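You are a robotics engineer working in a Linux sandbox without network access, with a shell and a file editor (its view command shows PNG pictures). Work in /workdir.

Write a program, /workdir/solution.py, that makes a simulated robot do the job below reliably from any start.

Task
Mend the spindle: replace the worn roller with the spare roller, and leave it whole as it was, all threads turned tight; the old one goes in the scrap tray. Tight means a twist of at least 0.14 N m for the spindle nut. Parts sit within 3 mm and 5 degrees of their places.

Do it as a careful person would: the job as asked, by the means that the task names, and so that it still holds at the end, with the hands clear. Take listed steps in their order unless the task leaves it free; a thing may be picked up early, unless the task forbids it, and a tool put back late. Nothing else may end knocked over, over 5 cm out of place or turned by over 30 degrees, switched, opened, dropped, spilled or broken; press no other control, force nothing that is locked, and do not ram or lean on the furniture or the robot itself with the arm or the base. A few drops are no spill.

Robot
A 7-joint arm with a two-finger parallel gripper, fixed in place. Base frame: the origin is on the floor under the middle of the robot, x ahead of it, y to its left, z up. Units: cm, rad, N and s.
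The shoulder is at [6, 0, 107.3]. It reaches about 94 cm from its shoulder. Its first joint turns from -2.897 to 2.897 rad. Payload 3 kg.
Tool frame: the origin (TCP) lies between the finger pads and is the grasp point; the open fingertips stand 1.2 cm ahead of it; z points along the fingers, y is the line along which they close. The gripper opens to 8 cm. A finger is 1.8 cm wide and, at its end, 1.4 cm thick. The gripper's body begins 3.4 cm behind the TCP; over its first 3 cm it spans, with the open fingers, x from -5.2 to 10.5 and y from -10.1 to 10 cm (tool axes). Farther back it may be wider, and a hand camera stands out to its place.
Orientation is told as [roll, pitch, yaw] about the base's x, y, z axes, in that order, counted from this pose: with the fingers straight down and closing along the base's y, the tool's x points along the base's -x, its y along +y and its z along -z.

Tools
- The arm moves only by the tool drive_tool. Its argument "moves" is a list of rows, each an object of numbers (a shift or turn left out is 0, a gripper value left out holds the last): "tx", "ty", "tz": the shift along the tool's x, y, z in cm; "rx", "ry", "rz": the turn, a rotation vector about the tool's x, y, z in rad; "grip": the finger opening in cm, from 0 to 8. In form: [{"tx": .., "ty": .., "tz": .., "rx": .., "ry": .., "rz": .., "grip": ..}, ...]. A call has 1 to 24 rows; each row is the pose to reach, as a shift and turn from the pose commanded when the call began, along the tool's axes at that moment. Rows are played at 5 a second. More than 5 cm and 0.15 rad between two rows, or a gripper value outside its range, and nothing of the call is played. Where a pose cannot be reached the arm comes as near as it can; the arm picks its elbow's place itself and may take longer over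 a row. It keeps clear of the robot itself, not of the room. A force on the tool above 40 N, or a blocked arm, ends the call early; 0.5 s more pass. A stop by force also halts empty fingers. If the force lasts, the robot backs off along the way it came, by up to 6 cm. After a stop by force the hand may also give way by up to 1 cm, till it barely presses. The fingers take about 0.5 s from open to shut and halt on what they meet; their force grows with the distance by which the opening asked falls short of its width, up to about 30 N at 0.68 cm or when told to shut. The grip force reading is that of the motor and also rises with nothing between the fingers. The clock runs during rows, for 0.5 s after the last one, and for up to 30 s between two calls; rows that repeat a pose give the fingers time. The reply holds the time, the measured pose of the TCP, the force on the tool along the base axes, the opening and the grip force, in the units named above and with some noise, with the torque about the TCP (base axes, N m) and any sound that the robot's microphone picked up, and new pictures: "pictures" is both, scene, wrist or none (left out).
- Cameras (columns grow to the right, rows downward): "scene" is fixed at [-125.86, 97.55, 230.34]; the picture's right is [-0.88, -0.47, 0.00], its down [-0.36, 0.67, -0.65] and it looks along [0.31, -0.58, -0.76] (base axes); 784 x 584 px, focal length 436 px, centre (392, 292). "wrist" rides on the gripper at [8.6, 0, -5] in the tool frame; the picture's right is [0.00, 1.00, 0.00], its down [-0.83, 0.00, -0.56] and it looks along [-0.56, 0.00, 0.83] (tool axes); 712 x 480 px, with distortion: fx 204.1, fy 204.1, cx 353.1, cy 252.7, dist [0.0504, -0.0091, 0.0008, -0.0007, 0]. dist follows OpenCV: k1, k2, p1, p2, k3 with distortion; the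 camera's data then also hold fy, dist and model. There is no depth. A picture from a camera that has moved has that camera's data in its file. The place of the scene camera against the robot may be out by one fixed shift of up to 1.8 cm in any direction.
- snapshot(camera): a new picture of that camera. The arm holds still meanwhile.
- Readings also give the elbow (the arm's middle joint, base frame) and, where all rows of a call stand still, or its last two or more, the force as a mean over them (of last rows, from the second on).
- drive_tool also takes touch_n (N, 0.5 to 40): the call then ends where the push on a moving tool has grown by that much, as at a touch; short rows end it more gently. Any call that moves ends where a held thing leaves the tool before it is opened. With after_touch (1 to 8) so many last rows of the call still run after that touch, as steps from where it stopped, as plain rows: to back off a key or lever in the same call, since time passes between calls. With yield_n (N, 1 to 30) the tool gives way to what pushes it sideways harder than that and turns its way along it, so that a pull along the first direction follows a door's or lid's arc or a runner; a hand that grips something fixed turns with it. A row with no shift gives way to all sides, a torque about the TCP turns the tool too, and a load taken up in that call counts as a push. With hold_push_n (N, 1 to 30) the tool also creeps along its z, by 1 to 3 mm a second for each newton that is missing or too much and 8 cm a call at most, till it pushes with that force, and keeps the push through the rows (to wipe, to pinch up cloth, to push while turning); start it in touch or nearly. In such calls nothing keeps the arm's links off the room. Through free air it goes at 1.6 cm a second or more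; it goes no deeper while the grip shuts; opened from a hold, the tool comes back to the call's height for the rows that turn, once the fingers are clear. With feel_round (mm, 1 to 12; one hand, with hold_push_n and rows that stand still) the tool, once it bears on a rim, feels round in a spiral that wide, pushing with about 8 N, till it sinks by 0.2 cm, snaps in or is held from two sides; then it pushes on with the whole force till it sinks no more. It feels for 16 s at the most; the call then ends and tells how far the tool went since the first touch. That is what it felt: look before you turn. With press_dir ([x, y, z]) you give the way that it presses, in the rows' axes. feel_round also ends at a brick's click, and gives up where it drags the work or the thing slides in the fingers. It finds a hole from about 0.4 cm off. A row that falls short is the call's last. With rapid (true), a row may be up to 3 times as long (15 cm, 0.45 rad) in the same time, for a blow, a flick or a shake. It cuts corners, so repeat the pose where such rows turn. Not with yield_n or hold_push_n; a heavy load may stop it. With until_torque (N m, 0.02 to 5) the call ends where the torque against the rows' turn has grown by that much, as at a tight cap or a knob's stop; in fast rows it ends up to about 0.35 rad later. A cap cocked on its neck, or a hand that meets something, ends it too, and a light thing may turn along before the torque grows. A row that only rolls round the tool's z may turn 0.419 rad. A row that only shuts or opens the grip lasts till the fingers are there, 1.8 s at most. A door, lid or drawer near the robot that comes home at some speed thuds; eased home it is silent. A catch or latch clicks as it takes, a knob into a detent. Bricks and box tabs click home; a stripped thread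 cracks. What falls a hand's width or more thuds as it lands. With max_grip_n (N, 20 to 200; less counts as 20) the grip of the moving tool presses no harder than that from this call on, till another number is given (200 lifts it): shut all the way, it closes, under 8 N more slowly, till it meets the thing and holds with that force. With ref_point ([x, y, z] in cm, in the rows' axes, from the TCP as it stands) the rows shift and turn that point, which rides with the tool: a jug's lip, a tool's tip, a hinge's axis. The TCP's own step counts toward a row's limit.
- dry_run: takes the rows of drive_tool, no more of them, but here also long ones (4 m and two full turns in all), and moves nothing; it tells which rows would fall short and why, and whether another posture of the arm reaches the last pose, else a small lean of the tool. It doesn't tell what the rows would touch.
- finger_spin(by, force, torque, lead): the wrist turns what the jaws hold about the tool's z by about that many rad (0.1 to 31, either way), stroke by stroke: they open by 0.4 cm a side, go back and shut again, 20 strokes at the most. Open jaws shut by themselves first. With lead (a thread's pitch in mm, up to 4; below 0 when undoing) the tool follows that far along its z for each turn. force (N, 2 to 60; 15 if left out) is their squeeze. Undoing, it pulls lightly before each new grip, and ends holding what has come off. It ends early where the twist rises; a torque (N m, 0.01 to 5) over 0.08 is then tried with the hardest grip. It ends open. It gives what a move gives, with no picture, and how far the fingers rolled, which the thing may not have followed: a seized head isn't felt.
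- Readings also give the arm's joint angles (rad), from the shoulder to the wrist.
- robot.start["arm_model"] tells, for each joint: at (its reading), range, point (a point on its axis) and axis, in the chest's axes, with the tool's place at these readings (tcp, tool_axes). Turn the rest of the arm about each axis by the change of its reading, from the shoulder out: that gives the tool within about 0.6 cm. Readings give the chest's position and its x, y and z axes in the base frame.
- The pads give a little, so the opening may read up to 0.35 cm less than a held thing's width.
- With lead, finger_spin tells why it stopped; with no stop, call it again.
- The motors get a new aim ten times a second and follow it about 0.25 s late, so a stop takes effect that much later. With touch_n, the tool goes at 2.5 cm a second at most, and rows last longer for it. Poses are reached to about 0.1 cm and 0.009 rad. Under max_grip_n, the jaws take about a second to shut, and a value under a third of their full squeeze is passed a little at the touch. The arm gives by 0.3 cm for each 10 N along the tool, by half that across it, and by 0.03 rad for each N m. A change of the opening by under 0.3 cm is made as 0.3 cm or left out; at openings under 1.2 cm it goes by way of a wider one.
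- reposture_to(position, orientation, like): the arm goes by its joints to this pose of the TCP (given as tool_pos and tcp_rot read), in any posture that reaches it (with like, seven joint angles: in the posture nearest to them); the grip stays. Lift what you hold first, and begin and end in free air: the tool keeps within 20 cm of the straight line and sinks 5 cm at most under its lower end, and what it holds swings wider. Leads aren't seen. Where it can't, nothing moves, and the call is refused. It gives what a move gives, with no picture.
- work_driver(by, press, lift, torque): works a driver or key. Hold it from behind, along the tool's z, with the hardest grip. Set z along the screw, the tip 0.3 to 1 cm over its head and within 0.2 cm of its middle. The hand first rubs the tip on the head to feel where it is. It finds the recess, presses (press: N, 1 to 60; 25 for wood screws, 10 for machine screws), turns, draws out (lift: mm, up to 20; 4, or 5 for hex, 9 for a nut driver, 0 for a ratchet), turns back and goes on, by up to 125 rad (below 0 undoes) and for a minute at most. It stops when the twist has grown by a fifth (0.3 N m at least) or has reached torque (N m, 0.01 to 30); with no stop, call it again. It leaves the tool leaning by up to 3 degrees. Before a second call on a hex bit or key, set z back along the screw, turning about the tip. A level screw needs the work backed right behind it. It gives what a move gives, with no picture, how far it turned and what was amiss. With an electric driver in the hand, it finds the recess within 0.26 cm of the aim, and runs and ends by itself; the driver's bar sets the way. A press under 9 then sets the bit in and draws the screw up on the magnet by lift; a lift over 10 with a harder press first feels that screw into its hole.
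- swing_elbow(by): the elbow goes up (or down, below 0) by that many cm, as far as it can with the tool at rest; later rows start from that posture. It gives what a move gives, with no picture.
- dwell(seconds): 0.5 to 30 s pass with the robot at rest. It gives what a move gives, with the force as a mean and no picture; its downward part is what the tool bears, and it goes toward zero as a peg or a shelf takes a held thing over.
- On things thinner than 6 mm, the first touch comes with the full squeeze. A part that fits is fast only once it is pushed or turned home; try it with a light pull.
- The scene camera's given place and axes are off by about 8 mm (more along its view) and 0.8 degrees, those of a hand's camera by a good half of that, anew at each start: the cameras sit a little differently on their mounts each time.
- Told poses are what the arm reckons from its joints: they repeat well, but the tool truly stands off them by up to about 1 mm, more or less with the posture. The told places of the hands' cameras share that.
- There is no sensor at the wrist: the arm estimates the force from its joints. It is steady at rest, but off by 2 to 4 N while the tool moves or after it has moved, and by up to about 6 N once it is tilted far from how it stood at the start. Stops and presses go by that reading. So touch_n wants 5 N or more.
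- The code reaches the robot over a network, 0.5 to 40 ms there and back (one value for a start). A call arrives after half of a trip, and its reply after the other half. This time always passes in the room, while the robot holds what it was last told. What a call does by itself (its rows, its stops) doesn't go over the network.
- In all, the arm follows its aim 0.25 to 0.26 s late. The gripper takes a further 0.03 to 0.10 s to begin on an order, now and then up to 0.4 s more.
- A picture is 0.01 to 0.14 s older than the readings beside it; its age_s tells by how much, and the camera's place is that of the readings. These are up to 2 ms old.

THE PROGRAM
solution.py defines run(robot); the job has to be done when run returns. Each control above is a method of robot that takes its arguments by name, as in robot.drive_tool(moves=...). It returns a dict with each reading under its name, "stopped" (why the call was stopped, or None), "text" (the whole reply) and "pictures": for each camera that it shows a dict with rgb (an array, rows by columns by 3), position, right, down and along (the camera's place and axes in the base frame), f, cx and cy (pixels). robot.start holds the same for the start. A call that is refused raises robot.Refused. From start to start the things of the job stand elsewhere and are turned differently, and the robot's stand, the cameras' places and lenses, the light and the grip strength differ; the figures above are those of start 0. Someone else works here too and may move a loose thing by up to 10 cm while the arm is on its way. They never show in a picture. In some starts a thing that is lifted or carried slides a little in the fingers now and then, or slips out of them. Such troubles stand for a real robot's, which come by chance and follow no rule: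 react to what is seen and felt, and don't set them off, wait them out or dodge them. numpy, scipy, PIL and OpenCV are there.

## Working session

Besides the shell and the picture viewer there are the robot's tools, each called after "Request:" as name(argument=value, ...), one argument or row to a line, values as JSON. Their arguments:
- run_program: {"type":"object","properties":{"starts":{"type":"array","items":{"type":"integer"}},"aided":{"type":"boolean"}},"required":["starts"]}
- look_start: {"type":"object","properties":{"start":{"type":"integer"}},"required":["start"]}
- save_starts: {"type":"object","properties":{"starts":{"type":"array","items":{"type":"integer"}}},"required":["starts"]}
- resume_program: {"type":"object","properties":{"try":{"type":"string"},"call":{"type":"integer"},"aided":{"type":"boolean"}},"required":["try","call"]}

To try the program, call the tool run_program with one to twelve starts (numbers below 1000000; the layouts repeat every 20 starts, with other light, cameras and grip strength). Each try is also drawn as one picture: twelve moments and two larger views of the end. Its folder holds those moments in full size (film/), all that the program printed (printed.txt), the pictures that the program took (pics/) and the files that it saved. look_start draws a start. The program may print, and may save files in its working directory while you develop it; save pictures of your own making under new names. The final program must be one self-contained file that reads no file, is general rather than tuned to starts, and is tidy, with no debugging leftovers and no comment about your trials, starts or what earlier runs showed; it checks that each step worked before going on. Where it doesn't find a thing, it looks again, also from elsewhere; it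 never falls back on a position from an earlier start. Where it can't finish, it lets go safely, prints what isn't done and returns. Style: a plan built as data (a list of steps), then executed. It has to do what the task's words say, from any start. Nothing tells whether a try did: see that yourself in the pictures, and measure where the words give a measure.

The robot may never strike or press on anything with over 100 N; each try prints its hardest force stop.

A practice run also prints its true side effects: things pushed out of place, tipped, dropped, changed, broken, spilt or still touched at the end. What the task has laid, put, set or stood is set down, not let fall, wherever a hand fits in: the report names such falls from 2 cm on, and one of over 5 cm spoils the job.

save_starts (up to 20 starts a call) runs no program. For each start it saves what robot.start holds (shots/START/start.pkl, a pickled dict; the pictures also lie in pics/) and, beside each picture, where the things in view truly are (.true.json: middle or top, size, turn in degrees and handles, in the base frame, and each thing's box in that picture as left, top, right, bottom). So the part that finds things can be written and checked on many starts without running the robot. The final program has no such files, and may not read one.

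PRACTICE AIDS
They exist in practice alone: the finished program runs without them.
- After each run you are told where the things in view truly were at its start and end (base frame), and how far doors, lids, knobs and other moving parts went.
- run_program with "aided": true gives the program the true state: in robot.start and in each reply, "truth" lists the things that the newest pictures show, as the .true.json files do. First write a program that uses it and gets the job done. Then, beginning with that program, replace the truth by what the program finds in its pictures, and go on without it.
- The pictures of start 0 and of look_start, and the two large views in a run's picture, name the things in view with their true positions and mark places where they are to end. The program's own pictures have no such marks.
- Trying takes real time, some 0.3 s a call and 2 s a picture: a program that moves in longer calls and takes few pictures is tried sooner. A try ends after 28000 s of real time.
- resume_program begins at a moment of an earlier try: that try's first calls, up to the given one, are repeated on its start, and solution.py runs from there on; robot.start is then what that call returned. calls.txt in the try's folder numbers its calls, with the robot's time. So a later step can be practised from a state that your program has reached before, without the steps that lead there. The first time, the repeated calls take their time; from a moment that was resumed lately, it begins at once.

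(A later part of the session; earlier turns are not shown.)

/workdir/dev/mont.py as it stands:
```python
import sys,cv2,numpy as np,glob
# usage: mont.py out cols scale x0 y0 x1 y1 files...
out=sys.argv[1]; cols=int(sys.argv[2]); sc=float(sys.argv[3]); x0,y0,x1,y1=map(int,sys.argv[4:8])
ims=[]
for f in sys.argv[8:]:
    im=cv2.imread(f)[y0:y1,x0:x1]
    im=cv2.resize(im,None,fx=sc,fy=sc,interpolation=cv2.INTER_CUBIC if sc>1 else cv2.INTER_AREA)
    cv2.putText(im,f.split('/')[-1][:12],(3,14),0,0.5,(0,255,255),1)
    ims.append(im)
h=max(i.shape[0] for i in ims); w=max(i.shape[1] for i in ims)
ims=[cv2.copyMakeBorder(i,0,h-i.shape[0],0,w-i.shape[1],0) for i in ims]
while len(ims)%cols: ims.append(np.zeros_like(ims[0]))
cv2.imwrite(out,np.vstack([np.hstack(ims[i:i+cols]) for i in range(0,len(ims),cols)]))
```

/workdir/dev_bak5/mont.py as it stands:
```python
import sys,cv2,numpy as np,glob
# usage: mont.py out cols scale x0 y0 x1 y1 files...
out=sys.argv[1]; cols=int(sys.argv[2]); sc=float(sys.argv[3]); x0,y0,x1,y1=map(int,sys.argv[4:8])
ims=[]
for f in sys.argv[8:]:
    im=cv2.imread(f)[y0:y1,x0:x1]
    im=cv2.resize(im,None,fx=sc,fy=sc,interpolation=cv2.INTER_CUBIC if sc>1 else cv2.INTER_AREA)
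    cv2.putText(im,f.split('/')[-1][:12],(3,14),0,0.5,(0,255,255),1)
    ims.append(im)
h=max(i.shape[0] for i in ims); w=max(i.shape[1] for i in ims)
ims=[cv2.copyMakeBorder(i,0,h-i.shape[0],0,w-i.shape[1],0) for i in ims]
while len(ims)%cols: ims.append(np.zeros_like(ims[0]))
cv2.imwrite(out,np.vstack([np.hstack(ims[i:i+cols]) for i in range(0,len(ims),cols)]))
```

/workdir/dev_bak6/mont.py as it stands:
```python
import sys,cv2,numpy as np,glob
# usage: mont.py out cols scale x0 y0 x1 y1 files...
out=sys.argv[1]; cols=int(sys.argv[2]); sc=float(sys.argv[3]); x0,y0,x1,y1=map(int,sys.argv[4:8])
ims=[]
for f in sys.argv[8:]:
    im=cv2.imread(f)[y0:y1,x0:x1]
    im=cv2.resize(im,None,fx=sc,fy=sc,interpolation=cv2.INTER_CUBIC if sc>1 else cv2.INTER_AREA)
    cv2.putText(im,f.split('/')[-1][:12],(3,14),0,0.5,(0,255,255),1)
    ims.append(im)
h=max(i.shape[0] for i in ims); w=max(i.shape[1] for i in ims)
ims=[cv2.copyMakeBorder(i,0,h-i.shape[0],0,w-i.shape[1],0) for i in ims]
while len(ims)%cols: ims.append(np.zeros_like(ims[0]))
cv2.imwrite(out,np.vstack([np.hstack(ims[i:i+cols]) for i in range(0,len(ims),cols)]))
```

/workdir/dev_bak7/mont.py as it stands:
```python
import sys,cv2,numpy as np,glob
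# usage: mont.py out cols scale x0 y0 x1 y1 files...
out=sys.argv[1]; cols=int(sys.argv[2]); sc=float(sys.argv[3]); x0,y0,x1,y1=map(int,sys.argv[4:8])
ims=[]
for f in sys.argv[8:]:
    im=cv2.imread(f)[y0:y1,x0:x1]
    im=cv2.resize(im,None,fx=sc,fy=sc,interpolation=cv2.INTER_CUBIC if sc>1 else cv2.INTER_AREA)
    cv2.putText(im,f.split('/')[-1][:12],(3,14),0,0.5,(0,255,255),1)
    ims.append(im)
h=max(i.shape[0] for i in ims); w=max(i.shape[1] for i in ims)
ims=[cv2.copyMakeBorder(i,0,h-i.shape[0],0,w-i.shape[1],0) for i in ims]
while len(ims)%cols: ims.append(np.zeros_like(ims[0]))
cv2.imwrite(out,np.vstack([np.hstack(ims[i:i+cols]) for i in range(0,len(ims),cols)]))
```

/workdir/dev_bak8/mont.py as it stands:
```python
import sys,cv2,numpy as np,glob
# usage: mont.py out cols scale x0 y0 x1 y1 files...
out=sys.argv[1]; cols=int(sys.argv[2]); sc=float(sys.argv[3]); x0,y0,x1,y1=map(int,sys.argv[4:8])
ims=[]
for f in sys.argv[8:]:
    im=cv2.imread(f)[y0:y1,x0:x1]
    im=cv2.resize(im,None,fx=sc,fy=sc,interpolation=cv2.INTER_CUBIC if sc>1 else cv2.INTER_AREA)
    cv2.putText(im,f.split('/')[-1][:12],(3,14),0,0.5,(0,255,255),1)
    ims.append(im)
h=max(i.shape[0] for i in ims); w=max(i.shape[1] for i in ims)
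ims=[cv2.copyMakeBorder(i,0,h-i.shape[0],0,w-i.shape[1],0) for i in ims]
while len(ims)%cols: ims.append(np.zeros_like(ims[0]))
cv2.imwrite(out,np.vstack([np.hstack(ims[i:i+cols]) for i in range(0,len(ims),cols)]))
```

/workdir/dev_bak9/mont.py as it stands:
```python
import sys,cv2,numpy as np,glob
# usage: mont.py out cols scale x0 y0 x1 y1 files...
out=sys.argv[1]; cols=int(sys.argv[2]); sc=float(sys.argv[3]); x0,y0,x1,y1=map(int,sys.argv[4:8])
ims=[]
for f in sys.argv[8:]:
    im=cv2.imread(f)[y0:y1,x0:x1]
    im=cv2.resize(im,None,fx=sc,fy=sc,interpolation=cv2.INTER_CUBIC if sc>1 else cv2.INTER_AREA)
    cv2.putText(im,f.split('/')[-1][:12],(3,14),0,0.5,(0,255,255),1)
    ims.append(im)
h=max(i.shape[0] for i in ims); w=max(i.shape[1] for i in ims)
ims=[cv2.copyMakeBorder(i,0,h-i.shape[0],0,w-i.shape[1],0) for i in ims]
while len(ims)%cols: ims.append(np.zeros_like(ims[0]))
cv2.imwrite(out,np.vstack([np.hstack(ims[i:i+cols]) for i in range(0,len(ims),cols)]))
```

```bash
cd /workdir; P=runs/047_start4313/pics; python3 dev/mont.py /tmp/m1.png 3 0.62 0 0 712 480 $P/101_wrist.png $P/107_wrist.png $P/112_wrist.png $P/120_wrist.png $P/125_wrist.png $P/127_wrist.png $P/134_wrist.png $P/137_wrist.png $P/151_wrist.png; grep -n "" runs/047_start4313/calls.txt | sed -n 1,5p; ls runs/047_start4327/pics | grep png | tr '\n' ' '
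```

```text
1:1 1.0 s reposture_to
2:2 1.7 s reposture_to
3:3 1.7 s snapshot
4:4 4.4 s reposture_to
5:5 4.4 s snapshot
000_scene.png 000_wrist.png 003_wrist.png 005_wrist.png 008_wrist.png 011_wrist.png 013_wrist.png 015_wrist.png 018_wrist.png 021_wrist.png 024_wrist.png 028_wrist.png 030_wrist.png 033_wrist.png 035_wrist.png 038_wrist.png 040_wrist.png 042_wrist.png 045_wrist.png 053_wrist.png 094_wrist.png 100_wrist.png 103_wrist.png 113_wrist.png 119_wrist.png 122_wrist.png 133_wrist.png 139_wrist.png 142_wrist.png 149_wrist.png 155_wrist.png 158_wrist.png 165_wrist.png 171_wrist.png 174_wrist.png 183_wrist.png 187_wrist.png 190_wrist.png 195_wrist.png 198_wrist.png 201_wrist.png 222_wrist.png 225_wrist.png 228_wrist.png 233_wrist.png 235_wrist.png 237_wrist.png 240_wrist.png 242_wrist.png 244_wrist.png 246_wrist.png 248_wrist.png 250_wrist.png 253_wrist.png 255_wrist.png 257_wrist.png 260_wrist.png 262_wrist.png 264_wrist.png 266_wrist.png 268_wrist.png 272_wrist.png 275_wrist.png 277_wrist.png 279_wrist.png 281_wrist.png 283_wrist.png 285_wrist.png 287_wrist.png 290_wrist.png 292_wrist.png 294_wrist.png 297_wrist.png 299_wrist.png 301_wrist.png 303_wrist.png 305_wrist.png 309_wrist.png 311_wrist.png 314_wrist.png 316_wrist.png 318_wrist.png 320_wrist.png 322_wrist.png 324_wrist.png 326_wrist.png 329_wrist.png 331_wrist.png 333_wrist.png 335_wrist.png 339_wrist.png 341_wrist.png 343_wrist.png 345_wrist.png 347_wrist.png 351_wrist.png 353_wrist.png 355_wrist.png 357_wrist.png 359_wrist.png 361_wrist.png 363_wrist.png 366_wrist.png 368_wrist.png 370_wrist.png 372_wrist.png 376_wrist.png 379_wrist.png 381_wrist.png 383_wrist.png 386_wrist.png 388_wrist.png 390_wrist.png 392_wrist.png 394_wrist.png 398_wrist.png 400_wrist.png 402_wrist.png 404_wrist.png 407_wrist.png 409_wrist.png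 411_wrist.png 413_wrist.png 415_wrist.png 418_wrist.png 430_wrist.png 434_wrist.png 436_wrist.png 439_wrist.png 441_wrist.png 443_wrist.png 445_wrist.png 447_wrist.png 451_wrist.png 453_wrist.png 455_wrist.png 457_wrist.png 460_wrist.png 462_wrist.png 464_wrist.png 466_wrist.png 468_wrist.png 470_wrist.png 473_wrist.png 487_wrist.png 489_wrist.png 491_wrist.png 493_wrist.png 496_wrist.png 499_wrist.png 501_wrist.png 503_wrist.png 506_wrist.png 508_wrist.png 510_wrist.png 512_wrist.png 514_wrist.png 519_wrist.png 521_wrist.png 523_wrist.png 525_wrist.png 527_wrist.png 529_wrist.png 531_wrist.png 533_wrist.png 535_wrist.png 538_wrist.png 553_wrist.png 555_wrist.png 558_wrist.png 560_wrist.png 563_wrist.png 572_wrist.png 576_wrist.png 578_wrist.png 582_wrist.png 584_wrist.png 586_wrist.png 588_wrist.png 590_wrist.png 594_wrist.png 596_wrist.png 598_wrist.png 600_wrist.png 602_wrist.png 604_wrist.png 606_wrist.png 609_wrist.png 612_wrist.png 614_wrist.png 616_wrist.png 620_wrist.png 622_wrist.png 624_wrist.png 626_wrist.png 628_wrist.png 632_wrist.png 634_wrist.png 636_wrist.png 638_wrist.png 640_wrist.png 642_wrist.png 644_wrist.png 
```

View /tmp/m1.png

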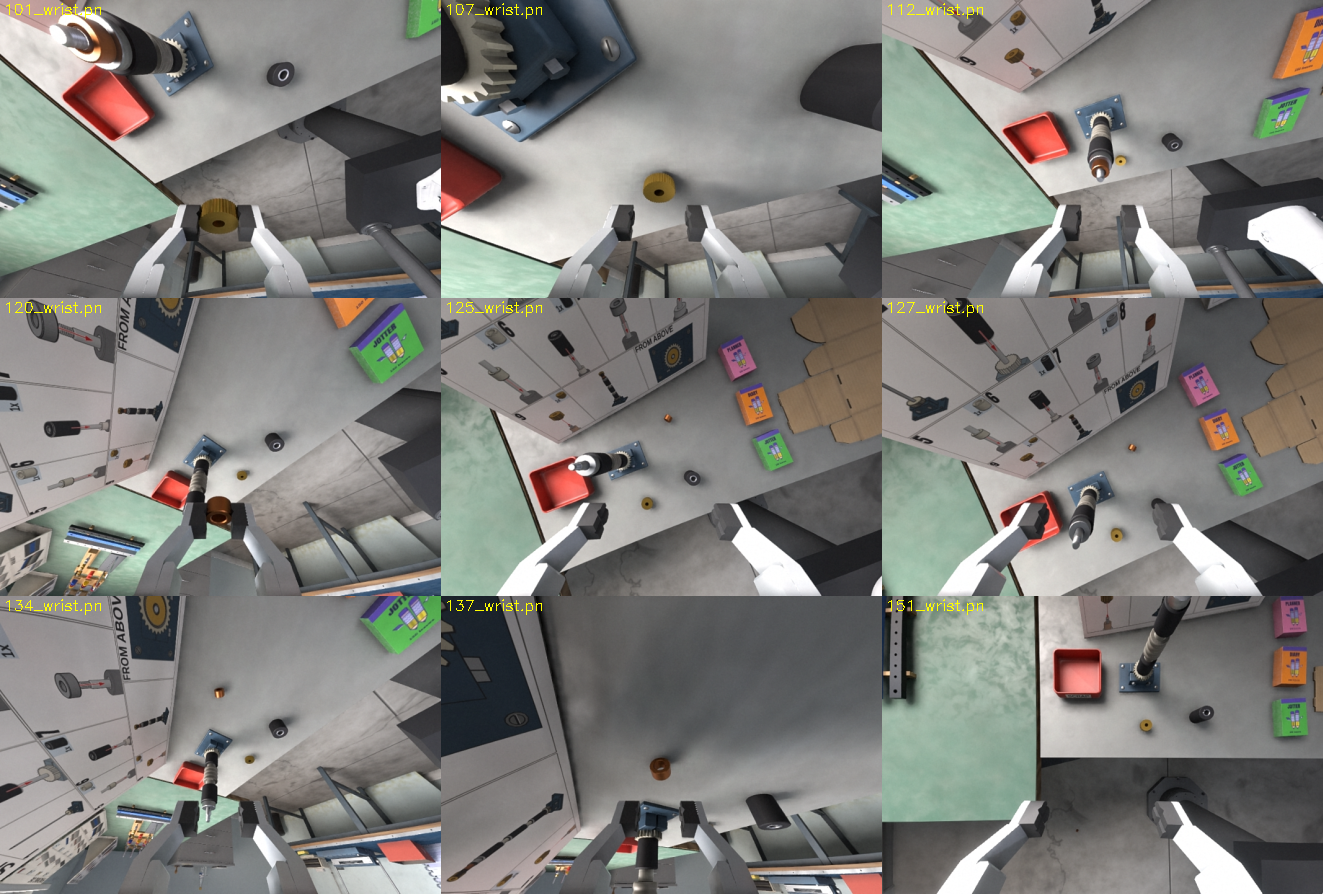

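```bash
cd /workdir; P=runs/047_start4327/pics; python3 dev/mont.py /tmp/m1.png 4 0.5 0 0 712 480 $(for n in 198 201 222 225 228 233 235 237 240 250 262 268 383 386 418 430 ; do echo $P/${n}_wrist.png; done)
```

```text
(no output)
```

View /tmp/m1.png

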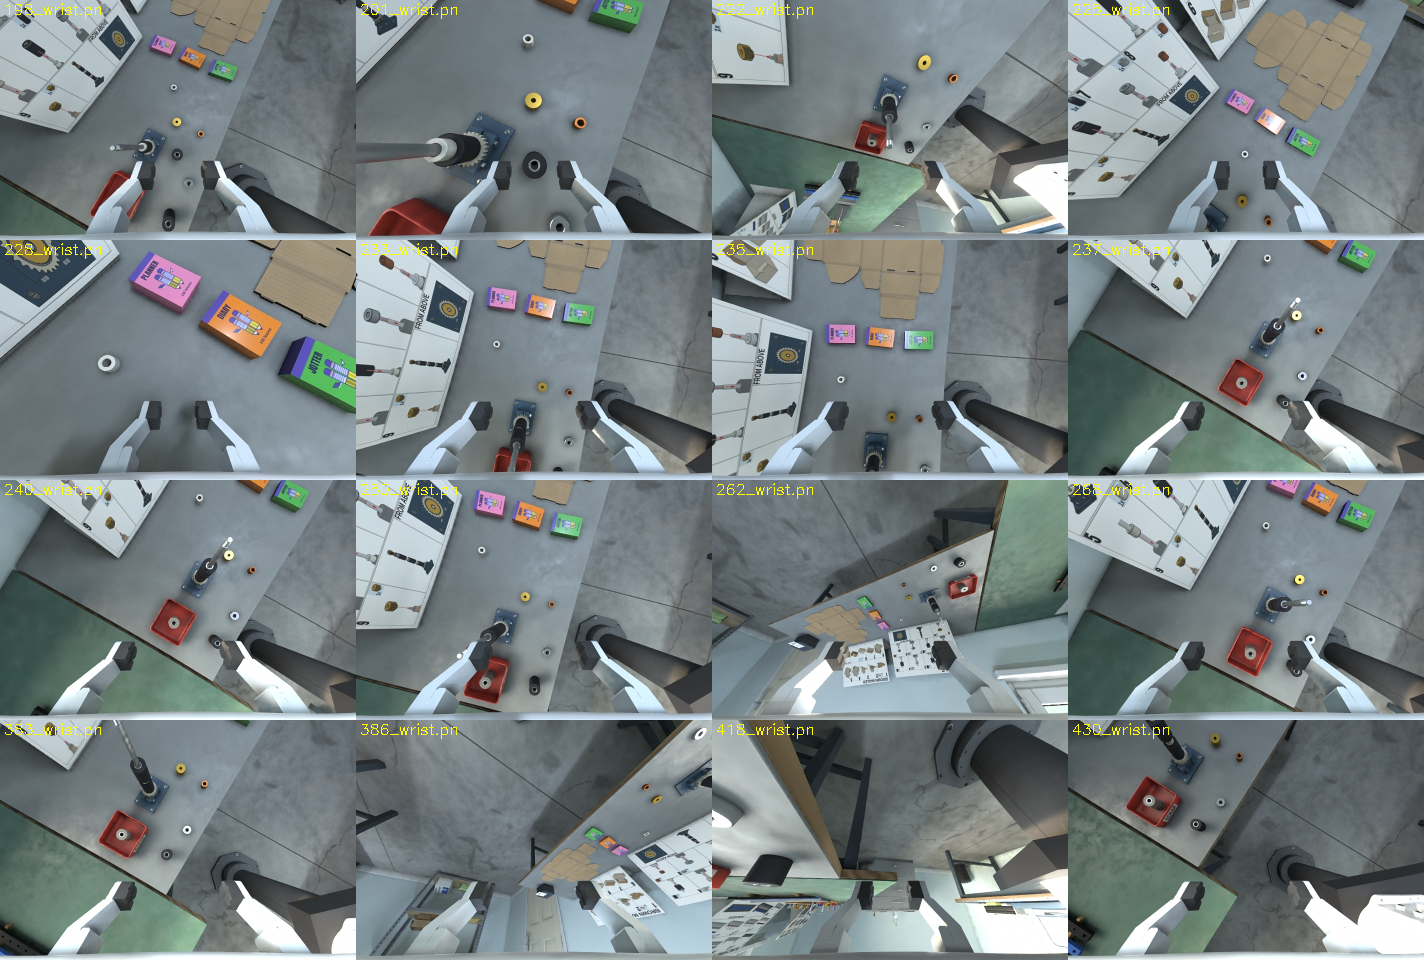

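```bash
cd /workdir; cat dev/e_scene.py; cat dev/nr.py
```

```text
# ----------------------------------------------------------------------------------- the bench

SEEN, CLEAR = 0.3, 0.36  # scores from which a part counts as seen on the bench and on the shaft
MAP_REACH, MAP_STEP = 64, 0.25
WORKSPACE = 29  # farther from the spindle, parts are looked for on bare bench only ...
NEARBY = 4  # ... or this near to where they are expected


@dataclass(frozen=True)
class Place:
    """Where a part is: "spindle", "bench", "tray", "hand" (then in the tool frame) or "lost"."""
    site: str
    foot: np.ndarray
    axis: np.ndarray
    heading: float = None  # a heading of the hand that is known to have room there
    unsure: bool = False  # it may rest in any way, as after a fall

    @property
    def upright(self):
        return self.axis[2] > 0.93

    def flipped(self, shape):
        return replace(self, foot=self.foot + shape.height * self.axis, axis=-self.axis)


@lru_cache(maxsize=None)
def hand_points(opening):
    """Points that fill the fingers, the palm, the camera and the wrist, in the tool frame."""
    half = opening / 2
    boxes = [[(-0.9, 0.9), (half, half + 1.5), (-1, 1.2)], [(-1, 1), (half, half + 2.8), (-3.4, -1)],
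             [(-2.1, 2.1), (0, 10.1), (-4.4, -3.4)], [(-3.1, 3.1), (0, 10.1), (-11, -4.45)],
             [(-5.3, -3.5), (0, 2.6), (-10, -4.45)], [(3.5, 11), (0, 2.6), (-11.5, -5)],
             [(8, 11), (0, 2.6), (-5, -4)], [(-5.3, 5.3), (0, 5.3), (-26, -11.5)]]
    points = np.vstack([grid(*[np.linspace(a, b, int((b - a) / 1.4) + 2) for a, b in box]) for box in boxes])
    return np.vstack([points, points * [1, -1, 1]])


class Scene:
    """What is known of the bench and of the things on it."""

    def __init__(self, views, top, bearing):
        self.top = top
        self.base = top + BENCH * UP
        self.yaw = find_plate(views, self.base)
        self.parts = {name: Place("spindle", self.seat(name), UP) for name in SEATS}
        self.parts["spare roller"] = Place("lost", self.base, UP)
        offsets = grid(span(MAP_REACH, MAP_STEP), span(MAP_REACH, MAP_STEP), [0.0])
        slopes = agreed_slopes(views, (self.base + offsets).reshape(round(len(offsets) ** 0.5), -1, 3))
        self.edge_distance = MAP_STEP * ndimage.distance_transform_edt(np.linalg.norm(slopes, axis=(2, 3)) < 0.045)
        near = np.abs(offsets).max(1) <= 36
        self.leaflet = find_leaning(views, self.base, offsets[near],
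                                    np.nan_to_num(slopes).reshape(-1, 3, 2)[near], bearing)
        self.tray = self.tray_yaw = None

    def seat(self, name):
        return self.top + SEATS[name] * UP

    def middle(self, name):
        return self.parts[name].foot + self.parts[name].axis * SHAPES[name].height / 2

    def loose(self, but):
        return [name for name, place in self.parts.items() if name != but and place.site in ("bench", "tray")]

    def bare(self, points):
        """How far round these points the bench was bare at the survey."""
        cells = ((points - self.base)[:, :2] + MAP_REACH) / MAP_STEP
        return ndimage.map_coordinates(self.edge_distance, cells.T, order=0)

    def vacant(self, spots, name):
        """Whether the other loose parts leave room for a part's middle at these spots."""
        return np.all([apart(spots, self.middle(other)) > SHAPES[other].radius + SHAPES[name].slim
                       for other in self.loose(name)], axis=0)

    def clutter(self, points):
        """The share of the low ones of these points that are on other people's things, away from the spindle."""
        low = points[(points[:, 2] < self.base[2] + 1.7) & (apart(points, self.base) > WORKSPACE - 3)]
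        return np.mean(np.clip(1 - self.bare(low) / 0.8, 0, 1)) if len(low) else 0.0

    def past_tray(self, points):
        if self.tray is None:
            return np.full(points.shape[:-1], np.inf)
        return past_box(points, self.tray, self.tray_yaw, TRAY)

    def before_leaflet(self, points):
        return (points - self.leaflet[0]) @ self.leaflet[1]

    def floor(self, points, margin=0.0):
        """These points, brought down to the bench, the spindle's plate or the tray's floor."""
        height = np.maximum(TRAY_FLOOR * (self.past_tray(points) < 0),
                            PLATE[2] * (past_box(points, self.base, self.yaw, PLATE) < margin))
        return points * [1, 1, 0] + (self.base[2] + height)[..., None] * UP

    def resting(self, shape, spots, axis):
        """The feet of parts that rest with their middles over these spots."""
        return self.floor(spots) + shape.resting_height(axis)[..., None] * UP - axis * shape.height / 2

    def site_at(self, point):
        return "tray" if self.past_tray(point) < 0 else "bench"

    def gap(self, points, but, radii=0.0):
        """The least distance from points or balls to anything on the bench but one part."""
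        if np.any(points[:, 2] - self.floor(points, 0.15)[:, 2] < 0.1):
            return 0.0
        solids = [(apart(points, self.base) - radius, height) for radius, height in STAND]
        solids += [(past_box(points, self.base, self.yaw, CLAMP), CLAMP[2]),
                   (self.before_leaflet(points), LEAFLET_HEIGHT),
                   (np.abs(self.past_tray(points) + 0.3) - 0.3, TRAY[2])]
        for name, place in self.parts.items():
            if name != but and place.site in ("spindle", "bench", "tray"):
                shape, middle, lean = SHAPES[name], self.middle(name), apart(place.axis, 0 * UP)
                solids.append((apart(points, middle) - np.hypot(shape.radius, lean * shape.height / 2),
                               middle[2] - self.base[2] + max(shape.height / 2, lean * shape.radius)))
        above = points[:, 2] - self.base[2]
        return min((np.hypot(np.maximum(aside, 0), np.maximum(above - height, 0)) - radii).min()
                   for aside, height in solids)

    def in_sight(self, view, points):
        """Whether a picture shows these points, with neither hand nor spindle in the way."""
        sight = view.pos - points
        reach = np.minimum((self.top[2] - points[..., 2]) / sight[..., 2], 1.0)
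        share = np.sum((self.top - points)[..., :2] * sight[..., :2], -1) / (apart(sight, 0 * UP) ** 2 + 1e-9)
        past = apart(points + np.clip(share, 0, reach)[..., None] * sight, self.top) > 2.0
        return past & view.inside(view.project(points), 10) & ~view.hidden(points)

    def behind_parts(self, view, points, but):
        """Whether any loose part but one covers these points in a picture."""
        rays = (points - view.pos) / np.linalg.norm(points - view.pos, axis=-1, keepdims=True)
        covered = np.zeros(len(points), bool)
        for name in self.loose(but):
            place, shape = self.parts[name], SHAPES[name]
            for share in (0.2, 0.6, 1.0):
                centre = place.foot + share * shape.height * place.axis
                covered |= np.linalg.norm(np.cross(rays, centre - view.pos), axis=-1) < shape.radius
        return covered

    def spot_tray(self, views, centre, reach):
        """Whether the tray shows near a point. Its known place holds unless another fits clearly better."""
        def score(poses):
            return np.mean([tray_score(view, poses, self.base[2], self.in_sight) for view in views], 0)

        spot = reddest_spot(views, centre, reach, self.in_sight)
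        pose, best = climb(score, np.r_[spot[:2], 0.0], np.eye(3), (3.0, 3.0, 16), 0.6, 0.1)
        least = 0.3
        if self.tray is not None:
            near, fit = climb(score, np.r_[self.tray[:2], 10 * self.tray_yaw], np.eye(3), 0.4, 0.2, 0.1)
            if fit > best - 0.2:
                pose, best, least = near, fit, 0.5
        note('tray', best, pose)
        if best > least:
            self.tray, self.tray_yaw = level(pose, self.base[2]), pose[2] / 10
        return best > 0.3

    def spot_part(self, name, views, centre, reach, axes, shunned=()):
        """The best match for a loose part within reach of a point, as (score, place).

        A spot counts for less if it is far off, if it was never bare, and each time it was tried in vain.
        """
        shape = SHAPES[name]
        spots = self.floor(centre + grid(span(reach, 0.2), span(reach, 0.2), [0.0]))
        middles, busy = spots + UP * shape.height * 0.7, []
        for view in views:
            edges = np.linalg.norm([view.sample(slope, view.project(middles)) for slope in view.slope], axis=(0, 2))
            edges = np.minimum(edges, 0.1).reshape(round(len(spots) ** 0.5), -1)
            seen = self.in_sight(view, middles) & ~self.behind_parts(view, middles, name)
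            busy.append(ndimage.gaussian_filter(edges, 4).ravel() * seen)
        bare = self.bare(spots)
        busy = np.sort(busy, axis=0)[-2:][0] * (1 + (bare > 1)) / (20 + apart(spots, centre))
        busy *= (self.before_leaflet(spots) > 0) & (past_box(spots, self.base, self.yaw, CLAMP) > shape.slim) \
            & (np.abs(self.past_tray(spots) + 0.2) > 0.5) & self.vacant(spots, name) \
            & ((bare > 2.5) | (apart(spots, self.base) < WORKSPACE) | (apart(spots, centre) < NEARBY))
        best = np.argsort(-busy)[:10000]
        spots = spots[best[busy[best] > 0]]
        if not len(spots):
            return 0.0, None

        def score(points, axis):
            doubt = (0.002 * apart(points, centre) + 0.08 * np.clip(2.0 - self.bare(points), 0, 1.5)
                     + sum(0.15 * (apart(points, spot) < 2) for spot in shunned))
            return part_score(views, shape, self.resting(shape, points, axis), axis, all_round=True) - doubt

        found = []
        for axis in axes:
            scores = np.concatenate([score(spots[i:i + 2500], axis) for i in range(0, len(spots), 2500)])
            spot, best = climb(lambda points: score(points, axis), spots[np.argmax(scores)], FLAT, 0.3, 0.1)
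            found.append((best, Place(self.site_at(spot), self.resting(shape, spot, axis), axis)))
        return max(found, key=lambda item: item[0])

    def novelties(self, pairs, chain):
        """Up to three spots within reach where something small shows now, in pairs of pictures from then and now."""
        spots = level(chain.shoulder, self.base[2] + 1.0) + grid(span(88, 0.4), span(88, 0.4), [0.0])
        side, signs = round(len(spots) ** 0.5), []

        def blur(image, width):
            return cv2.GaussianBlur(image, (0, 0), width)

        def detail(image):
            return blur(np.linalg.norm(blur(image, 1) - blur(image, 7), axis=-1), 2)

        for pair in pairs:
            then, now = (view.colour(spots).reshape(side, side, 3) for view in pair)
            sign = detail(now - then) * (detail(now) > detail(then))
            signs.append(sign.ravel() * self.in_sight(pair[0], spots) * self.in_sight(pair[1], spots))
        sign = np.sort(signs, axis=0)[-2:][0]
        sign *= (apart(spots, chain.shoulder) < 88) & (np.abs(chain.bearing(spots)) < SWEEP + 0.1) \
            & (self.before_leaflet(spots) > 0) & (self.past_tray(spots) > 2)
        for known in (self.base, *map(self.middle, self.loose(None))):
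            sign *= apart(spots, known) > 7
        for _ in range(3):
            best = np.argmax(sign)
            note('novelty', sign[best], spots[best])
            if sign[best] > 0.08:
                yield spots[best]
            sign *= apart(spots, spots[best]) > NEARBY

    def in_place(self, name, views):
        """Whether a loose part shows clearly where it was."""
        place = self.parts[name]
        return climb(lambda feet: part_score(views, SHAPES[name], feet, place.axis, all_round=True),
                     place.foot, FLAT, 0.3, 0.1, 0.1)[1] > 1.5 * SEEN

    def record_fall(self, name, place, views):
        """Takes in where a part has come to rest, and finds anew those next to it that it has knocked."""
        self.parts[name] = replace(place, unsure=True)
        for other in self.loose(name):
            if self.parts[other].site == "bench" and apart(self.middle(other), self.middle(name)) < 8 \
                    and not self.in_place(other, views):
                score, place = self.spot_part(other, views, self.middle(other), 15, [UP, *LYING])
                note('neighbour', other, score, place and place.foot - self.parts[other].foot, place and place.axis)
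                if score > SEEN:
                    self.parts[other] = replace(place, unsure=True)

    def refit(self, name, view, reach):
        """A loose part's outline fitted anew near its known place, as (score, place)."""
        place, shape = self.parts[name], SHAPES[name]
        axis = UP if place.upright else place.axis
        spot, score = climb(lambda spots: part_score([view], shape, self.resting(shape, spots, axis), axis),
                            self.middle(name), FLAT, reach, 0.08)
        return score, replace(place, foot=self.resting(shape, spot, axis), axis=axis)

    def refit_fallen(self, name, view):
        """As `refit`, for a part that may stand, lie or lean in any way."""
        shape = SHAPES[name]

        def pose(numbers):
            axis = turn(numbers[..., 2:] @ FLAT)[..., 2]
            return self.resting(shape, numbers[..., :2] @ FLAT, axis), axis

        def score(numbers):
            return part_score([view], shape, *pose(numbers), all_round=True)

        leans = [0 * UP, *(np.pi / 2 * LYING)]
        if shape.neck:
            leans += [*(-np.pi / 2 * LYING), np.pi * LYING[0]]
        fits = [climb(score, np.r_[self.middle(name)[:2], lean[:2]], np.eye(4)[:2], 1.0, 0.08, 0.04)
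                for lean in leans]
        if shape.neck and fits[0][1] < fits[-1][1] + 0.13:
            del fits[0]  # an upturned neck has faint edges, so upright has to win clearly
        numbers, plain = max(fits, key=lambda fit: fit[1])
        leaning, best = climb(score, numbers, np.eye(4), 0.3, 0.1, 0.025)
        foot, axis = pose(leaning if best > plain + 0.08 or numbers[2:].any() else numbers)
        return best, replace(self.parts[name], site=self.site_at(foot), foot=foot, axis=axis)

    def parking(self, name, awkward):
        """Free spots on the bench, each with a cost: near the spindle but well apart from all else."""
        spots = self.base + grid(span(21, 1.5), span(21, 1.5), [0.0])
        tall = SHAPES[name].height > 2
        distance = apart(spots, self.base)
        rooms = [(self.bare(spots), 2.0, 4.0), (self.past_tray(spots), 4.0, 8.0 if tall else 6.0),
                 (self.before_leaflet(spots), 3.0, 5.0), (distance, 8.5, 11.0)]
        rooms += [(apart(spots, self.middle(other)), 5.0, 14.0 if tall and other == "spare roller" else
                   9.0 if SHAPES[other].height > 2 or tall else 7.0) for other in self.loose(name)]
        cost = 0.3 * distance + sum(np.maximum(wanted - room, 0) for room, _, wanted in rooms)
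        cost += sum(2.0 * (apart(spots, spot) < 3) for spot in awkward)
        free = np.all([room > least for room, least, _ in rooms], axis=0) & (distance < 22)
        return list(zip(cost[free], spots[free]))
SC=pickle.load(open('/workdir/dev/scenes.pkl','rb'))
def mkjob(lay):
    start,d=SC[lay]
    j=Job.__new__(Job); j.chain=Chain(start); s=Scene.__new__(Scene); s.__dict__.update(d); s.parts={k:Place(*v) for k,v in d['parts'].items()}
    j.scene=s; j.blocked=[]; j.heading=j.chain.bearing(s.top)+WORK_HEADING; j.held=None
    return j
def cases(n,seed=0,R=17):
    rng=np.random.default_rng(seed); out=[]
    for lay in sorted(SC):
        j=mkjob(lay); s=j.scene; k=0
        while k<n:
            name=rng.choice(['nut','bush','collar','upper roller','spacer','spare roller']); sh=SHAPES[name]
            p=s.base+R*np.sqrt(rng.random())*compass(rng.random()*6.283)
            lying=rng.random()<(0.8 if sh.height>2 else 0.35 if name in('bush','spacer') else 0.1)
            axis=compass(rng.random()*6.283) if lying else UP
            r=np.hypot(sh.radius,sh.height/2) if lying else sh.radius
            if past_box(p,s.base,s.yaw,CLAMP)<r or abs(s.past_tray(p)+0.2)<r+0.2 or s.before_leaflet(p)<r: continue
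            if any(apart(p,s.middle(o))<SHAPES[o].radius+r for o in s.loose(name)): continue
            out.append((lay,name,Place(s.site_at(p),s.resting(sh,p,axis),axis))); k+=1
    return out
def evaluate(cs):
    res=[]
    for lay,name,place in cs:
        j=mkjob(lay); j.scene.parts[name]=place; t=time.process_time()
        try:
            pos,rot,hold=j.choose(name,j.grips(name)); res.append((True,j.strain(name,pos,rot),time.process_time()-t,hold.tilt))
        except NoRoom: res.append((False,np.inf,time.process_time()-t,0))
    return res
def report(cs,res):
    ok=np.array([r[0] for r in res]); ly=np.array([not c[2].upright for c in cs]); big=np.array([SHAPES[c[1]].height>2 for c in cs]); tr=np.array([c[2].site=='tray' for c in cs])
    for nm,m in (('all',ok|~ok),('lying big',ly&big),('lying small',ly&~big),('standing big',~ly&big),('standing small',~ly&~big),('tray',tr)):
        print(f'{nm:15s} n={m.sum():4d} noroom {100*(~ok[m]).mean():5.1f}%  (bench only {100*(~ok[m&~tr]).mean() if (m&~tr).any() else 0:5.1f}%)')
    print('time mean/max',np.mean([r[2] for r in res]),np.max([r[2] for r in res]))
def realistic(n,seed=0):
    rng=np.random.default_rng(seed); out=[]
    rows=[r for r in pickle.load(open('/tmp/slips.pkl','rb')) if r[5] is not None and not isinstance(r[5],str)]
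    for lay in sorted(SC):
        j=mkjob(lay); s=j.scene; k=0
        while k<n:
            name=rng.choice(['nut','bush','collar','upper roller','spacer','spare roller']); sh=SHAPES[name]
            pool=[r for r in rows if (SHAPES[r[1]].height>2)==(sh.height>2)]
            r=pool[rng.integers(len(pool))]; moved=apart(r[5][0],r[3]); lying=r[5][1][2]<0.5
            home=s.middle(name); share=1.0 if r[3][2]<96 or rng.random()<0.5 else rng.uniform(0.2,1)
            p=level(s.base+(home-s.base)*share,s.base[2])+moved*compass(rng.random()*6.283)
            axis=compass(rng.random()*6.283) if lying else UP
            r=np.hypot(sh.radius,sh.height/2) if lying else sh.radius
            if past_box(p,s.base,s.yaw,CLAMP)<r or abs(s.past_tray(p)+0.2)<r+0.2 or s.before_leaflet(p)<r: continue
            if any(apart(p,s.middle(o))<SHAPES[o].radius+r for o in s.loose(name)): continue
            out.append((lay,name,Place(s.site_at(p),s.resting(sh,p,axis),axis))); k+=1
    return out
def describe(c):
    s=mkjob(c[0]).scene; m=c[2].foot+c[2].axis*SHAPES[c[1]].height/2
    return ' '.join(map(str,(c[0],c[1],'lying' if not c[2].upright else 'stand',c[2].site,'spindle %.1f leaflet %.1f tray %.1f part %.1f reach %.0f'%(apart(m,s.base),s.before_leaflet(m),s.past_tray(m),min(apart(m,s.middle(o)) for o in s.loose(c[1])),apart(m,[6,0,0])))))
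def dump(cs,path): pickle.dump([(c[0],c[1],(c[2].site,c[2].foot,c[2].axis)) for c in cs],open(path,'wb'))
def undump(path): return [(a,b,Place(*c)) for a,b,c in pickle.load(open(path,'rb'))]
```

```bash
cd /workdir; cat dev/a_core.py
```

```text
"""Mend the spindle: swap the worn roller for the spare one and screw the nut tight again.

Lengths are in cm and angles in rad. A part's place is the middle of its lower face (its foot).
The hand's attitude is a heading (the compass direction of its camera side) and a tilt (camera
side up). Parts near the shaft's end are gripped from above. Deeper ones are gripped with the
hand tilted, so that the shaft passes between the palm and the camera.
"""
from collections import namedtuple
from contextlib import suppress
from dataclasses import dataclass, replace
from functools import cached_property, lru_cache

import cv2
import numpy as np
from scipy import ndimage
from scipy.optimize import least_squares
from scipy.spatial.transform import Rotation

UP = np.array([0.0, 0.0, 1.0])
FINGERTIP = np.array([0.0, 0.0, 1.2])
FINGERS_DOWN = np.diag([-1.0, 1.0, -1.0])
FLAT = np.eye(3)[:2]
SLANT = np.pi / 4
SWEEP = 2.0  # the bearing up to which the arm keeps clear of the robot's mast
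TOUCH, BUMP = 8.0, 14.0  # N
# Level directions in which the axis of a fallen part is tried.
LYING = np.array([(np.cos(angle), np.sin(angle), 0.0) for angle in np.arange(12) * np.pi / 12])


@dataclass(frozen=True)
class Shape:
    """A round part with a bore."""
    radius: float
    height: float
    bore: float
    colour: str
    neck: float = 0.0  # height of a slimmer boss at the foot

    @property
    def diagonal(self):
        return np.hypot(2 * self.radius, self.height)

    @property
    def slim(self):
        """A little less than the nearest that its middle can come to another thing."""
        return min(self.radius, self.height / 2) - 0.3

    def resting_height(self, axis):
        """How high over the floor the middle is when the part touches it."""
        return self.radius * np.hypot(axis[..., 0], axis[..., 1]) + self.height / 2 * np.abs(axis[..., 2])


SHAPES = {
    "nut": Shape(1.36, 1.45, 0.44, "brass", 0.45),
    "bush": Shape(0.9, 1.2, 0.53, "bronze"),
    "collar": Shape(1.25, 1.0, 0.53, "pale"),
    "upper roller": Shape(1.6, 3.4, 0.53, "black"),
    "spacer": Shape(1.0, 1.2, 0.53, "pale"),
    "worn roller": Shape(1.6, 3.4, 0.53, "pale"),
    "spare roller": Shape(1.6, 3.4, 0.53, "black"),
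}
# The hand's tilt for each part, and how high over its foot the pads end.
GRIPS = {"nut": (0.0, 0.25), "bush": (0.0, 0.25), "collar": (0.0, 0.22), "upper roller": (0.0, 2.35),
         "spacer": (SLANT, 0.22), "worn roller": (SLANT, 1.75), "spare roller": (SLANT, 1.75)}
# Heights on the spindle, counted from the top face of the tight nut.
SEATS = {"nut": -1.45, "bush": -2.68, "collar": -3.68, "upper roller": -7.07, "spacer": -8.27,
         "worn roller": -11.67, "spare roller": -11.67}
SHAFT_END, SHAFT_SHOULDER, BENCH = -0.35, -1.48, -19.87
PITCH = 1.25  # mm
NECK_RADIUS = 0.8
NUT_CAUGHT = -0.72  # the nut's foot after its first turn on the thread
# What stays put: radius and height of gear, lower roller, lower spacer and shaft.
STAND = [(2.4, 3.7), (1.6, 7.0), (1.0, 8.2), (0.55, 19.6)]
# Half length, half width and height.
PLATE, CLAMP, TRAY = np.array([[5.0, 3.4, 0.5], [2.6, 2.3, 2.5], [5.7, 5.2, 3.0]])
TRAY_FLOOR = 0.4
LEAFLET_LEAN, LEAFLET_HEIGHT = 1.0, 27.0
# Balls along the forearm: how far back from the wrist, how far to the side, and the radius.
FOREARM = [(38, 0, 7), (32, 0, 6.5), (27, 0, 6.5), (23, 1, 6.5), (19, 5, 5), (15, 7, 4.8), (11, 8, 4.8),
           (7, 8, 4.8), (0, 8, 6), (0, 4, 6), (0, 0, 6)]


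class Trouble(Exception):
    """A step did not work out."""


class NoRoom(Trouble):
    """The hand does not fit in where it is needed."""


class Slipped(Trouble):
    """The held part left the fingers."""


def turn(vector):
    return Rotation.from_rotvec(vector).as_matrix()


def turn_vector(matrix):
    return Rotation.from_matrix(matrix).as_rotvec()


def attitude(heading, tilt=0.0):
    """The tool's axes, as columns, for a heading and a tilt."""
    return turn(UP * (heading + np.pi)) @ FINGERS_DOWN @ turn([0.0, tilt, 0.0])


def heading_of(rot):
    return np.arctan2(rot[0, 1], -rot[1, 1])


def compass(angle):
    return np.array([np.cos(angle), np.sin(angle), 0.0])


def level(point, z):
    """The point at height z over or under another."""
    return np.array([point[0], point[1], z])


def apart(a, b):
    """The distance seen from above."""
    return np.linalg.norm((np.asarray(a) - np.asarray(b))[..., :2], axis=-1)


def past_box(points, middle, yaw, size):
    """How far the points are outside a box, seen from above; negative inside."""
    return np.max(np.abs((points - middle) @ turn(UP * yaw))[..., :2] - size[:2], axis=-1)


def pad_point(tilt):
    """The lowest point of the pads, in the tool frame; a gripped part's axis runs through it."""
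    return FINGERTIP - [0.9 * np.sign(round(tilt, 1)), 0.0, 0.0]


def grid(*axes):
    """All combinations of these coordinates, one to a row."""
    return np.stack(np.meshgrid(*axes, indexing="ij"), -1).reshape(-1, len(axes))


def span(reach, step):
    """Evenly spaced values from -reach to reach."""
    count = int(round(reach / step))
    return np.arange(-count, count + 1) * step


# ------------------------------------------------------------------------------------ the arm

class Chain:
    """The arm's kinematics, from the model that the robot gives."""

    def __init__(self, start):
        model, chest = start["arm_model"], np.array(start["chest position"])
        self.rest = np.array(model["at"])
        self.low, self.high = np.array(model["range"]).T
        self.points = np.array(model["point"]) + chest
        axes = np.array(model["axis"])
        self.axes = axes / np.linalg.norm(axes, axis=1, keepdims=True)
        self.tcp = np.array(model["tcp"]) + chest
        self.rot = np.array(model["tool_axes"]).T
        self.shoulder = self.points[1]

    def forward(self, joints):
        """The tool's place and axes, and a point and the direction of each joint's axis."""
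        rot, shift, points, axes = np.eye(3), np.zeros(3), [], []
        for step, point, axis in zip(turn(self.axes * (joints - self.rest)[:, None]),
                                     self.points, self.axes):
            points.append(rot @ point + shift)
            axes.append(rot @ axis)
            rot = rot @ step
            shift = points[-1] - rot @ point
        return rot @ self.tcp + shift, rot @ self.rot, np.array(points), np.array(axes)

    def bulk(self, joints):
        """Centres and radii of balls that fill the forearm and the wrist."""
        _, _, points, axes = self.forward(joints)
        centres = [points[5] - back * axes[4] + aside * axes[5] for back, aside, _ in FOREARM]
        centres += [points[6] - back * axes[6] for back in (3, 7, 11, 14)] + [(points[5] + points[6]) / 2]
        return np.array(centres), np.array([radius for _, _, radius in FOREARM] + [5.2] * 5)

    def bearing(self, pos):
        return np.arctan2(pos[..., 1] - self.shoulder[1], pos[..., 0] - self.shoulder[0])

    def wound(self, pos, rot):
        """The heading less the bearing, counted the way in which the last joint winds up."""
        return (heading_of(rot) - self.bearing(pos) + 5.5) % (2 * np.pi) - 5.5

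    def solve(self, pos, rot, margin=0.15):
        """Joint angles with the elbow up, or None if they come near an end of their range."""
        joints = np.array([self.bearing(pos), 0.2, 0.0, 2.0, 0.0, 1.0, -np.pi - self.wound(pos, rot)])
        for _ in range(40):
            tcp, now, points, axes = self.forward(joints)
            error = np.r_[(pos - tcp) / 30, turn_vector(rot @ now.T)]
            if np.abs(error).max() < 2e-3:
                room = np.minimum(joints - self.low, self.high - joints).min()
                return joints if room > margin and joints[3] > 0.7 else None
            jacobian = np.vstack([np.cross(axes, tcp - points).T / 30, axes.T])
            jacobian[:, 2] = 0
            step = jacobian.T @ np.linalg.solve(jacobian @ jacobian.T + 1e-3 * np.eye(6), error)
            joints = joints + step * min(1.0, 0.4 / np.abs(step).max())
        return None

    def reaches(self, pos, rot):
        return self.solve(pos, rot, margin=0.05) is not None

    def path(self, start, goal, step):
        """Poses along a straight line, `step` cm apart, turning the way that the last joint allows."""
        (origin, first), (pos, rot) = start, goal
        swing = self.wound(pos, rot) + self.bearing(pos) - self.wound(origin, first) - self.bearing(origin)
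        rest = turn_vector((turn(UP * swing) @ first).T @ rot)
        count = int(max(np.linalg.norm(pos - origin) / step, (abs(swing) + np.linalg.norm(rest)) / 0.12)) + 1
        return [(origin + (pos - origin) * t, turn(UP * swing * t) @ first @ turn(rest * t))
                for t in np.arange(1, count + 1) / count]

    def passes(self, poses):
        """Whether the straight lines from each of these poses to the next stay within reach."""
        return all(self.reaches(*pose) for start, goal in zip(poses, poses[1:])
                   for pose in self.path(start, goal, 3.0)[::-2])


class Arm:
    """Moves the tool to poses in the base frame."""

    def __init__(self, robot):
        self.robot = robot
        self.chain = Chain(robot.start)
        self.read(robot.start)
        self.aim_pos, self.aim_rot = self.pos, self.rot
        self.held_width = 0.0

    def read(self, reply):
        self.reply = reply
        self.pos = np.array(reply["tool_pos"], float)
        self.rot = Rotation.from_euler("xyz", reply["tcp_rot"]).as_matrix() @ FINGERS_DOWN
        self.opening = reply["opening"]
        self.joints = np.array(reply["joint angles"])

    def call(self, control, **arguments):
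        """Runs one of the robot's own routines and takes up the pose in which it ends."""
        self.read(getattr(self.robot, control)(**arguments))
        self.aim_pos, self.aim_rot = self.pos, self.rot
        return self.reply["text"]

    def move(self, pos, rot=None, step=3.0, grip=None, touch=None):
        """Goes straight to a pose. Tells whether a touch ended the move."""
        path = self.chain.path((self.aim_pos, self.aim_rot), (pos, self.aim_rot if rot is None else rot), step)
        return any(self.play(path[i:i + 24], grip, touch) for i in range(0, len(path), 24))

    def play(self, path, grip=None, touch=None):
        """Drives through a list of poses in one call. Tells whether a touch ended it."""
        origin, first = self.aim_pos, self.aim_rot
        rows = [dict(zip(("tx", "ty", "tz", "rx", "ry", "rz"),
                         np.r_[first.T @ (pos - origin), turn_vector(first.T @ rot)].tolist()))
                for pos, rot in path]
        if grip is not None:
            rows[0]["grip"] = float(grip)
        options = {"touch_n": touch} if touch else {}
        text = self.call("drive_tool", moves=rows, **options)
        stopped = self.reply["stopped"]
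        if "left the tool" in (stopped or "") or self.opening < self.held_width - 0.6:
            raise Slipped("the part slipped out of the fingers")
        if "out of reach" in text:
            raise Trouble("a pose is out of reach")
        if stopped and not touch:
            raise Trouble("the arm met something")
        if not stopped:
            pos, rot = path[-1]
            self.aim_pos = (pos + self.pos) / 2
            self.aim_rot = rot @ turn(turn_vector(rot.T @ self.rot) / 2)
        return bool(stopped)

    def settle(self, pos, rot=None, step=1.5, within=0.04):
        """Goes to a pose and trims away what the readings show to be missing."""
        rot = self.aim_rot if rot is None else rot
        self.move(pos, rot, step)
        for _ in range(3):
            askew = turn_vector(self.rot.T @ rot)
            if self.reply["wrist_force"][2] > BUMP:
                raise Trouble("something is in the way")
            if apart(pos, self.pos) < within and abs(pos[2] - self.pos[2]) < 0.08 \
                    and np.linalg.norm(askew) < 0.006:
                break
            self.move(self.aim_pos + pos - self.pos, self.aim_rot @ turn(askew))

    def set_height(self, z, step=3.0, touch=None):
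        return self.move(level(self.aim_pos, z), step=step, touch=touch)

    def fingers(self, opening):
        self.held_width = 0.0
        self.play([(self.aim_pos, self.aim_rot)] * 3, grip=opening)

    def take_posture(self, joints):
        """Goes by the joints to a posture in free air. Tells whether the robot found a way."""
        pos, rot = self.chain.forward(joints)[:2]
        try:
            self.call("reposture_to", position=pos.tolist(), like=joints.tolist(),
                      orientation=Rotation.from_matrix(rot @ FINGERS_DOWN).as_euler("xyz").tolist())
        except self.robot.Refused:
            return False
        return True

    def reposture(self, pos, rot):
        """Goes to a pose in free air, with the elbow up."""
        joints = self.chain.solve(pos, rot, margin=0.05)
        if joints is None:
            raise Trouble("a pose is out of reach")
        if not self.take_posture(joints):
            self.move(pos, rot)
```

```bash
cd /workdir; cat dev/x.sh dev/ev.sh; cat dev/z_debug.py; ls /tmp/*.pkl /tmp/*.py 2>/dev/null | head -50; nproc
```

```text
#!/bin/bash
# run a dev script with the library in front of it
cd /workdir; cat dev/[a-f]_*.py dev/util.py - > /tmp/x_$$.py; python3 /tmp/x_$$.py "$@"
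#!/bin/bash
cd /workdir; for d in runs/$1_*; do echo "== $d pecks $(grep -c peck $d/notes.txt) spins $(grep -c ' spin ' $d/notes.txt)"; grep "TROUBLE\|SLIP\|search\|missing\|EVENT\|pinch\|close " $d/notes.txt | grep -v "EVENT finger_spin it has come off\|EVENT finger_spin the twist at the wrist rose\|held thing left" | grep -v "close .* 0\.[4-8].* \[0.00 0.00 1.00\]" | cut -c1-150; done


# ---- development only
import pickle, traceback, time
LOG=[]; NOTES=open('notes.txt','w'); JOB=[None]; CALLS=[0]
def _fmt(x):
    if isinstance(x,(float,np.floating)): return f'{x:.3f}'
    if isinstance(x,(np.ndarray,list)) and len(x) and isinstance(x[0],(float,np.floating)): return '['+' '.join(f'{v:.2f}' for v in x)+']'
    return str(x)
def note(*a):
    t=JOB[0].arm.reply['time'] if JOB[0] else 0
    NOTES.write(f'c{CALLS[0]} p{len(LOG)-1} t{t:.0f} '+' '.join(map(_fmt,a))+'\n'); NOTES.flush()
def _look(self):
    o=self.robot.snapshot(camera='wrist'); CALLS[0]+=1; picture=o['pictures']['wrist']; p=dict(picture); p['rgb']=cv2.imencode('.png',p['rgb'])[1]
    LOG.append(dict(tag=traceback.extract_stack()[-2].name,pic=p,pos=self.arm.pos,rot=self.arm.rot,joints=self.arm.joints,opening=self.arm.opening,truth=o.get('truth'),mount=self.mount,tool=self.tool,held=self.held,
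        parts=self.scene and {k:(v.site,v.foot,v.axis) for k,v in self.scene.parts.items()},top=self.scene and self.scene.top, tray=self.scene and (self.scene.tray,self.scene.tray_yaw),leaflet=self.scene and self.scene.leaflet))
    load = self.held and (self.scene.middle(self.held), 1.35 * SHAPES[self.held].radius)
    return View(picture,self.mount,self.tool,self.arm.opening,load)
Job.look=_look
_init=Job.__init__
def _i(self,robot): _init(self,robot); JOB[0]=self
Job.__init__=_i
_call=Arm.call
def _c(self,control,**k):
    t=_call(self,control,**k); CALLS[0]+=1
    if 'heard' in t or 'sound' in t or (self.reply['stopped'] and 'as much as was asked' not in self.reply['stopped']): note('EVENT',control,self.reply['stopped'],self.pos,[l for l in t.split('\n') if 'heard' in l or 'sound' in l])
    return t
Arm.call=_c
_run=run
def run(robot):
    try: _run(robot)
    finally: pickle.dump(dict(log=LOG,start={k:v for k,v in robot.start.items() if k!='pictures'}),open('log.pkl','wb'))
/tmp/bad_real.pkl
/tmp/bad_uni.pkl
/tmp/eps.pkl
/tmp/final.py
/tmp/mc.py
/tmp/mk.py
/tmp/nr.py
/tmp/nutcases.pkl
/tmp/ok0.pkl
/tmp/park.py
/tmp/park2.py
/tmp/scenes.pkl
/tmp/slips.pkl
/tmp/why.py
/tmp/why2.py
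/tmp/x_10112.py
/tmp/x_10445.py
/tmp/x_11150.py
/tmp/x_12390.py
/tmp/x_12410.py
/tmp/x_12452.py
/tmp/x_12776.py
/tmp/x_12800.py
/tmp/x_12826.py
/tmp/x_13086.py
/tmp/x_13112.py
/tmp/x_13685.py
/tmp/x_13742.py
/tmp/x_13750.py
/tmp/x_14782.py
/tmp/x_14804.py
/tmp/x_14845.py
/tmp/x_14867.py
/tmp/x_14905.py
/tmp/x_14908.py
/tmp/x_15050.py
/tmp/x_15072.py
/tmp/x_15478.py
/tmp/x_15509.py
/tmp/x_2037.py
/tmp/x_2097.py
/tmp/x_2121.py
/tmp/x_2141.py
/tmp/x_2276.py
/tmp/x_2299.py
/tmp/x_2320.py
/tmp/x_2340.py
/tmp/x_2365.py
/tmp/x_2390.py
/tmp/x_2414.py
2
```

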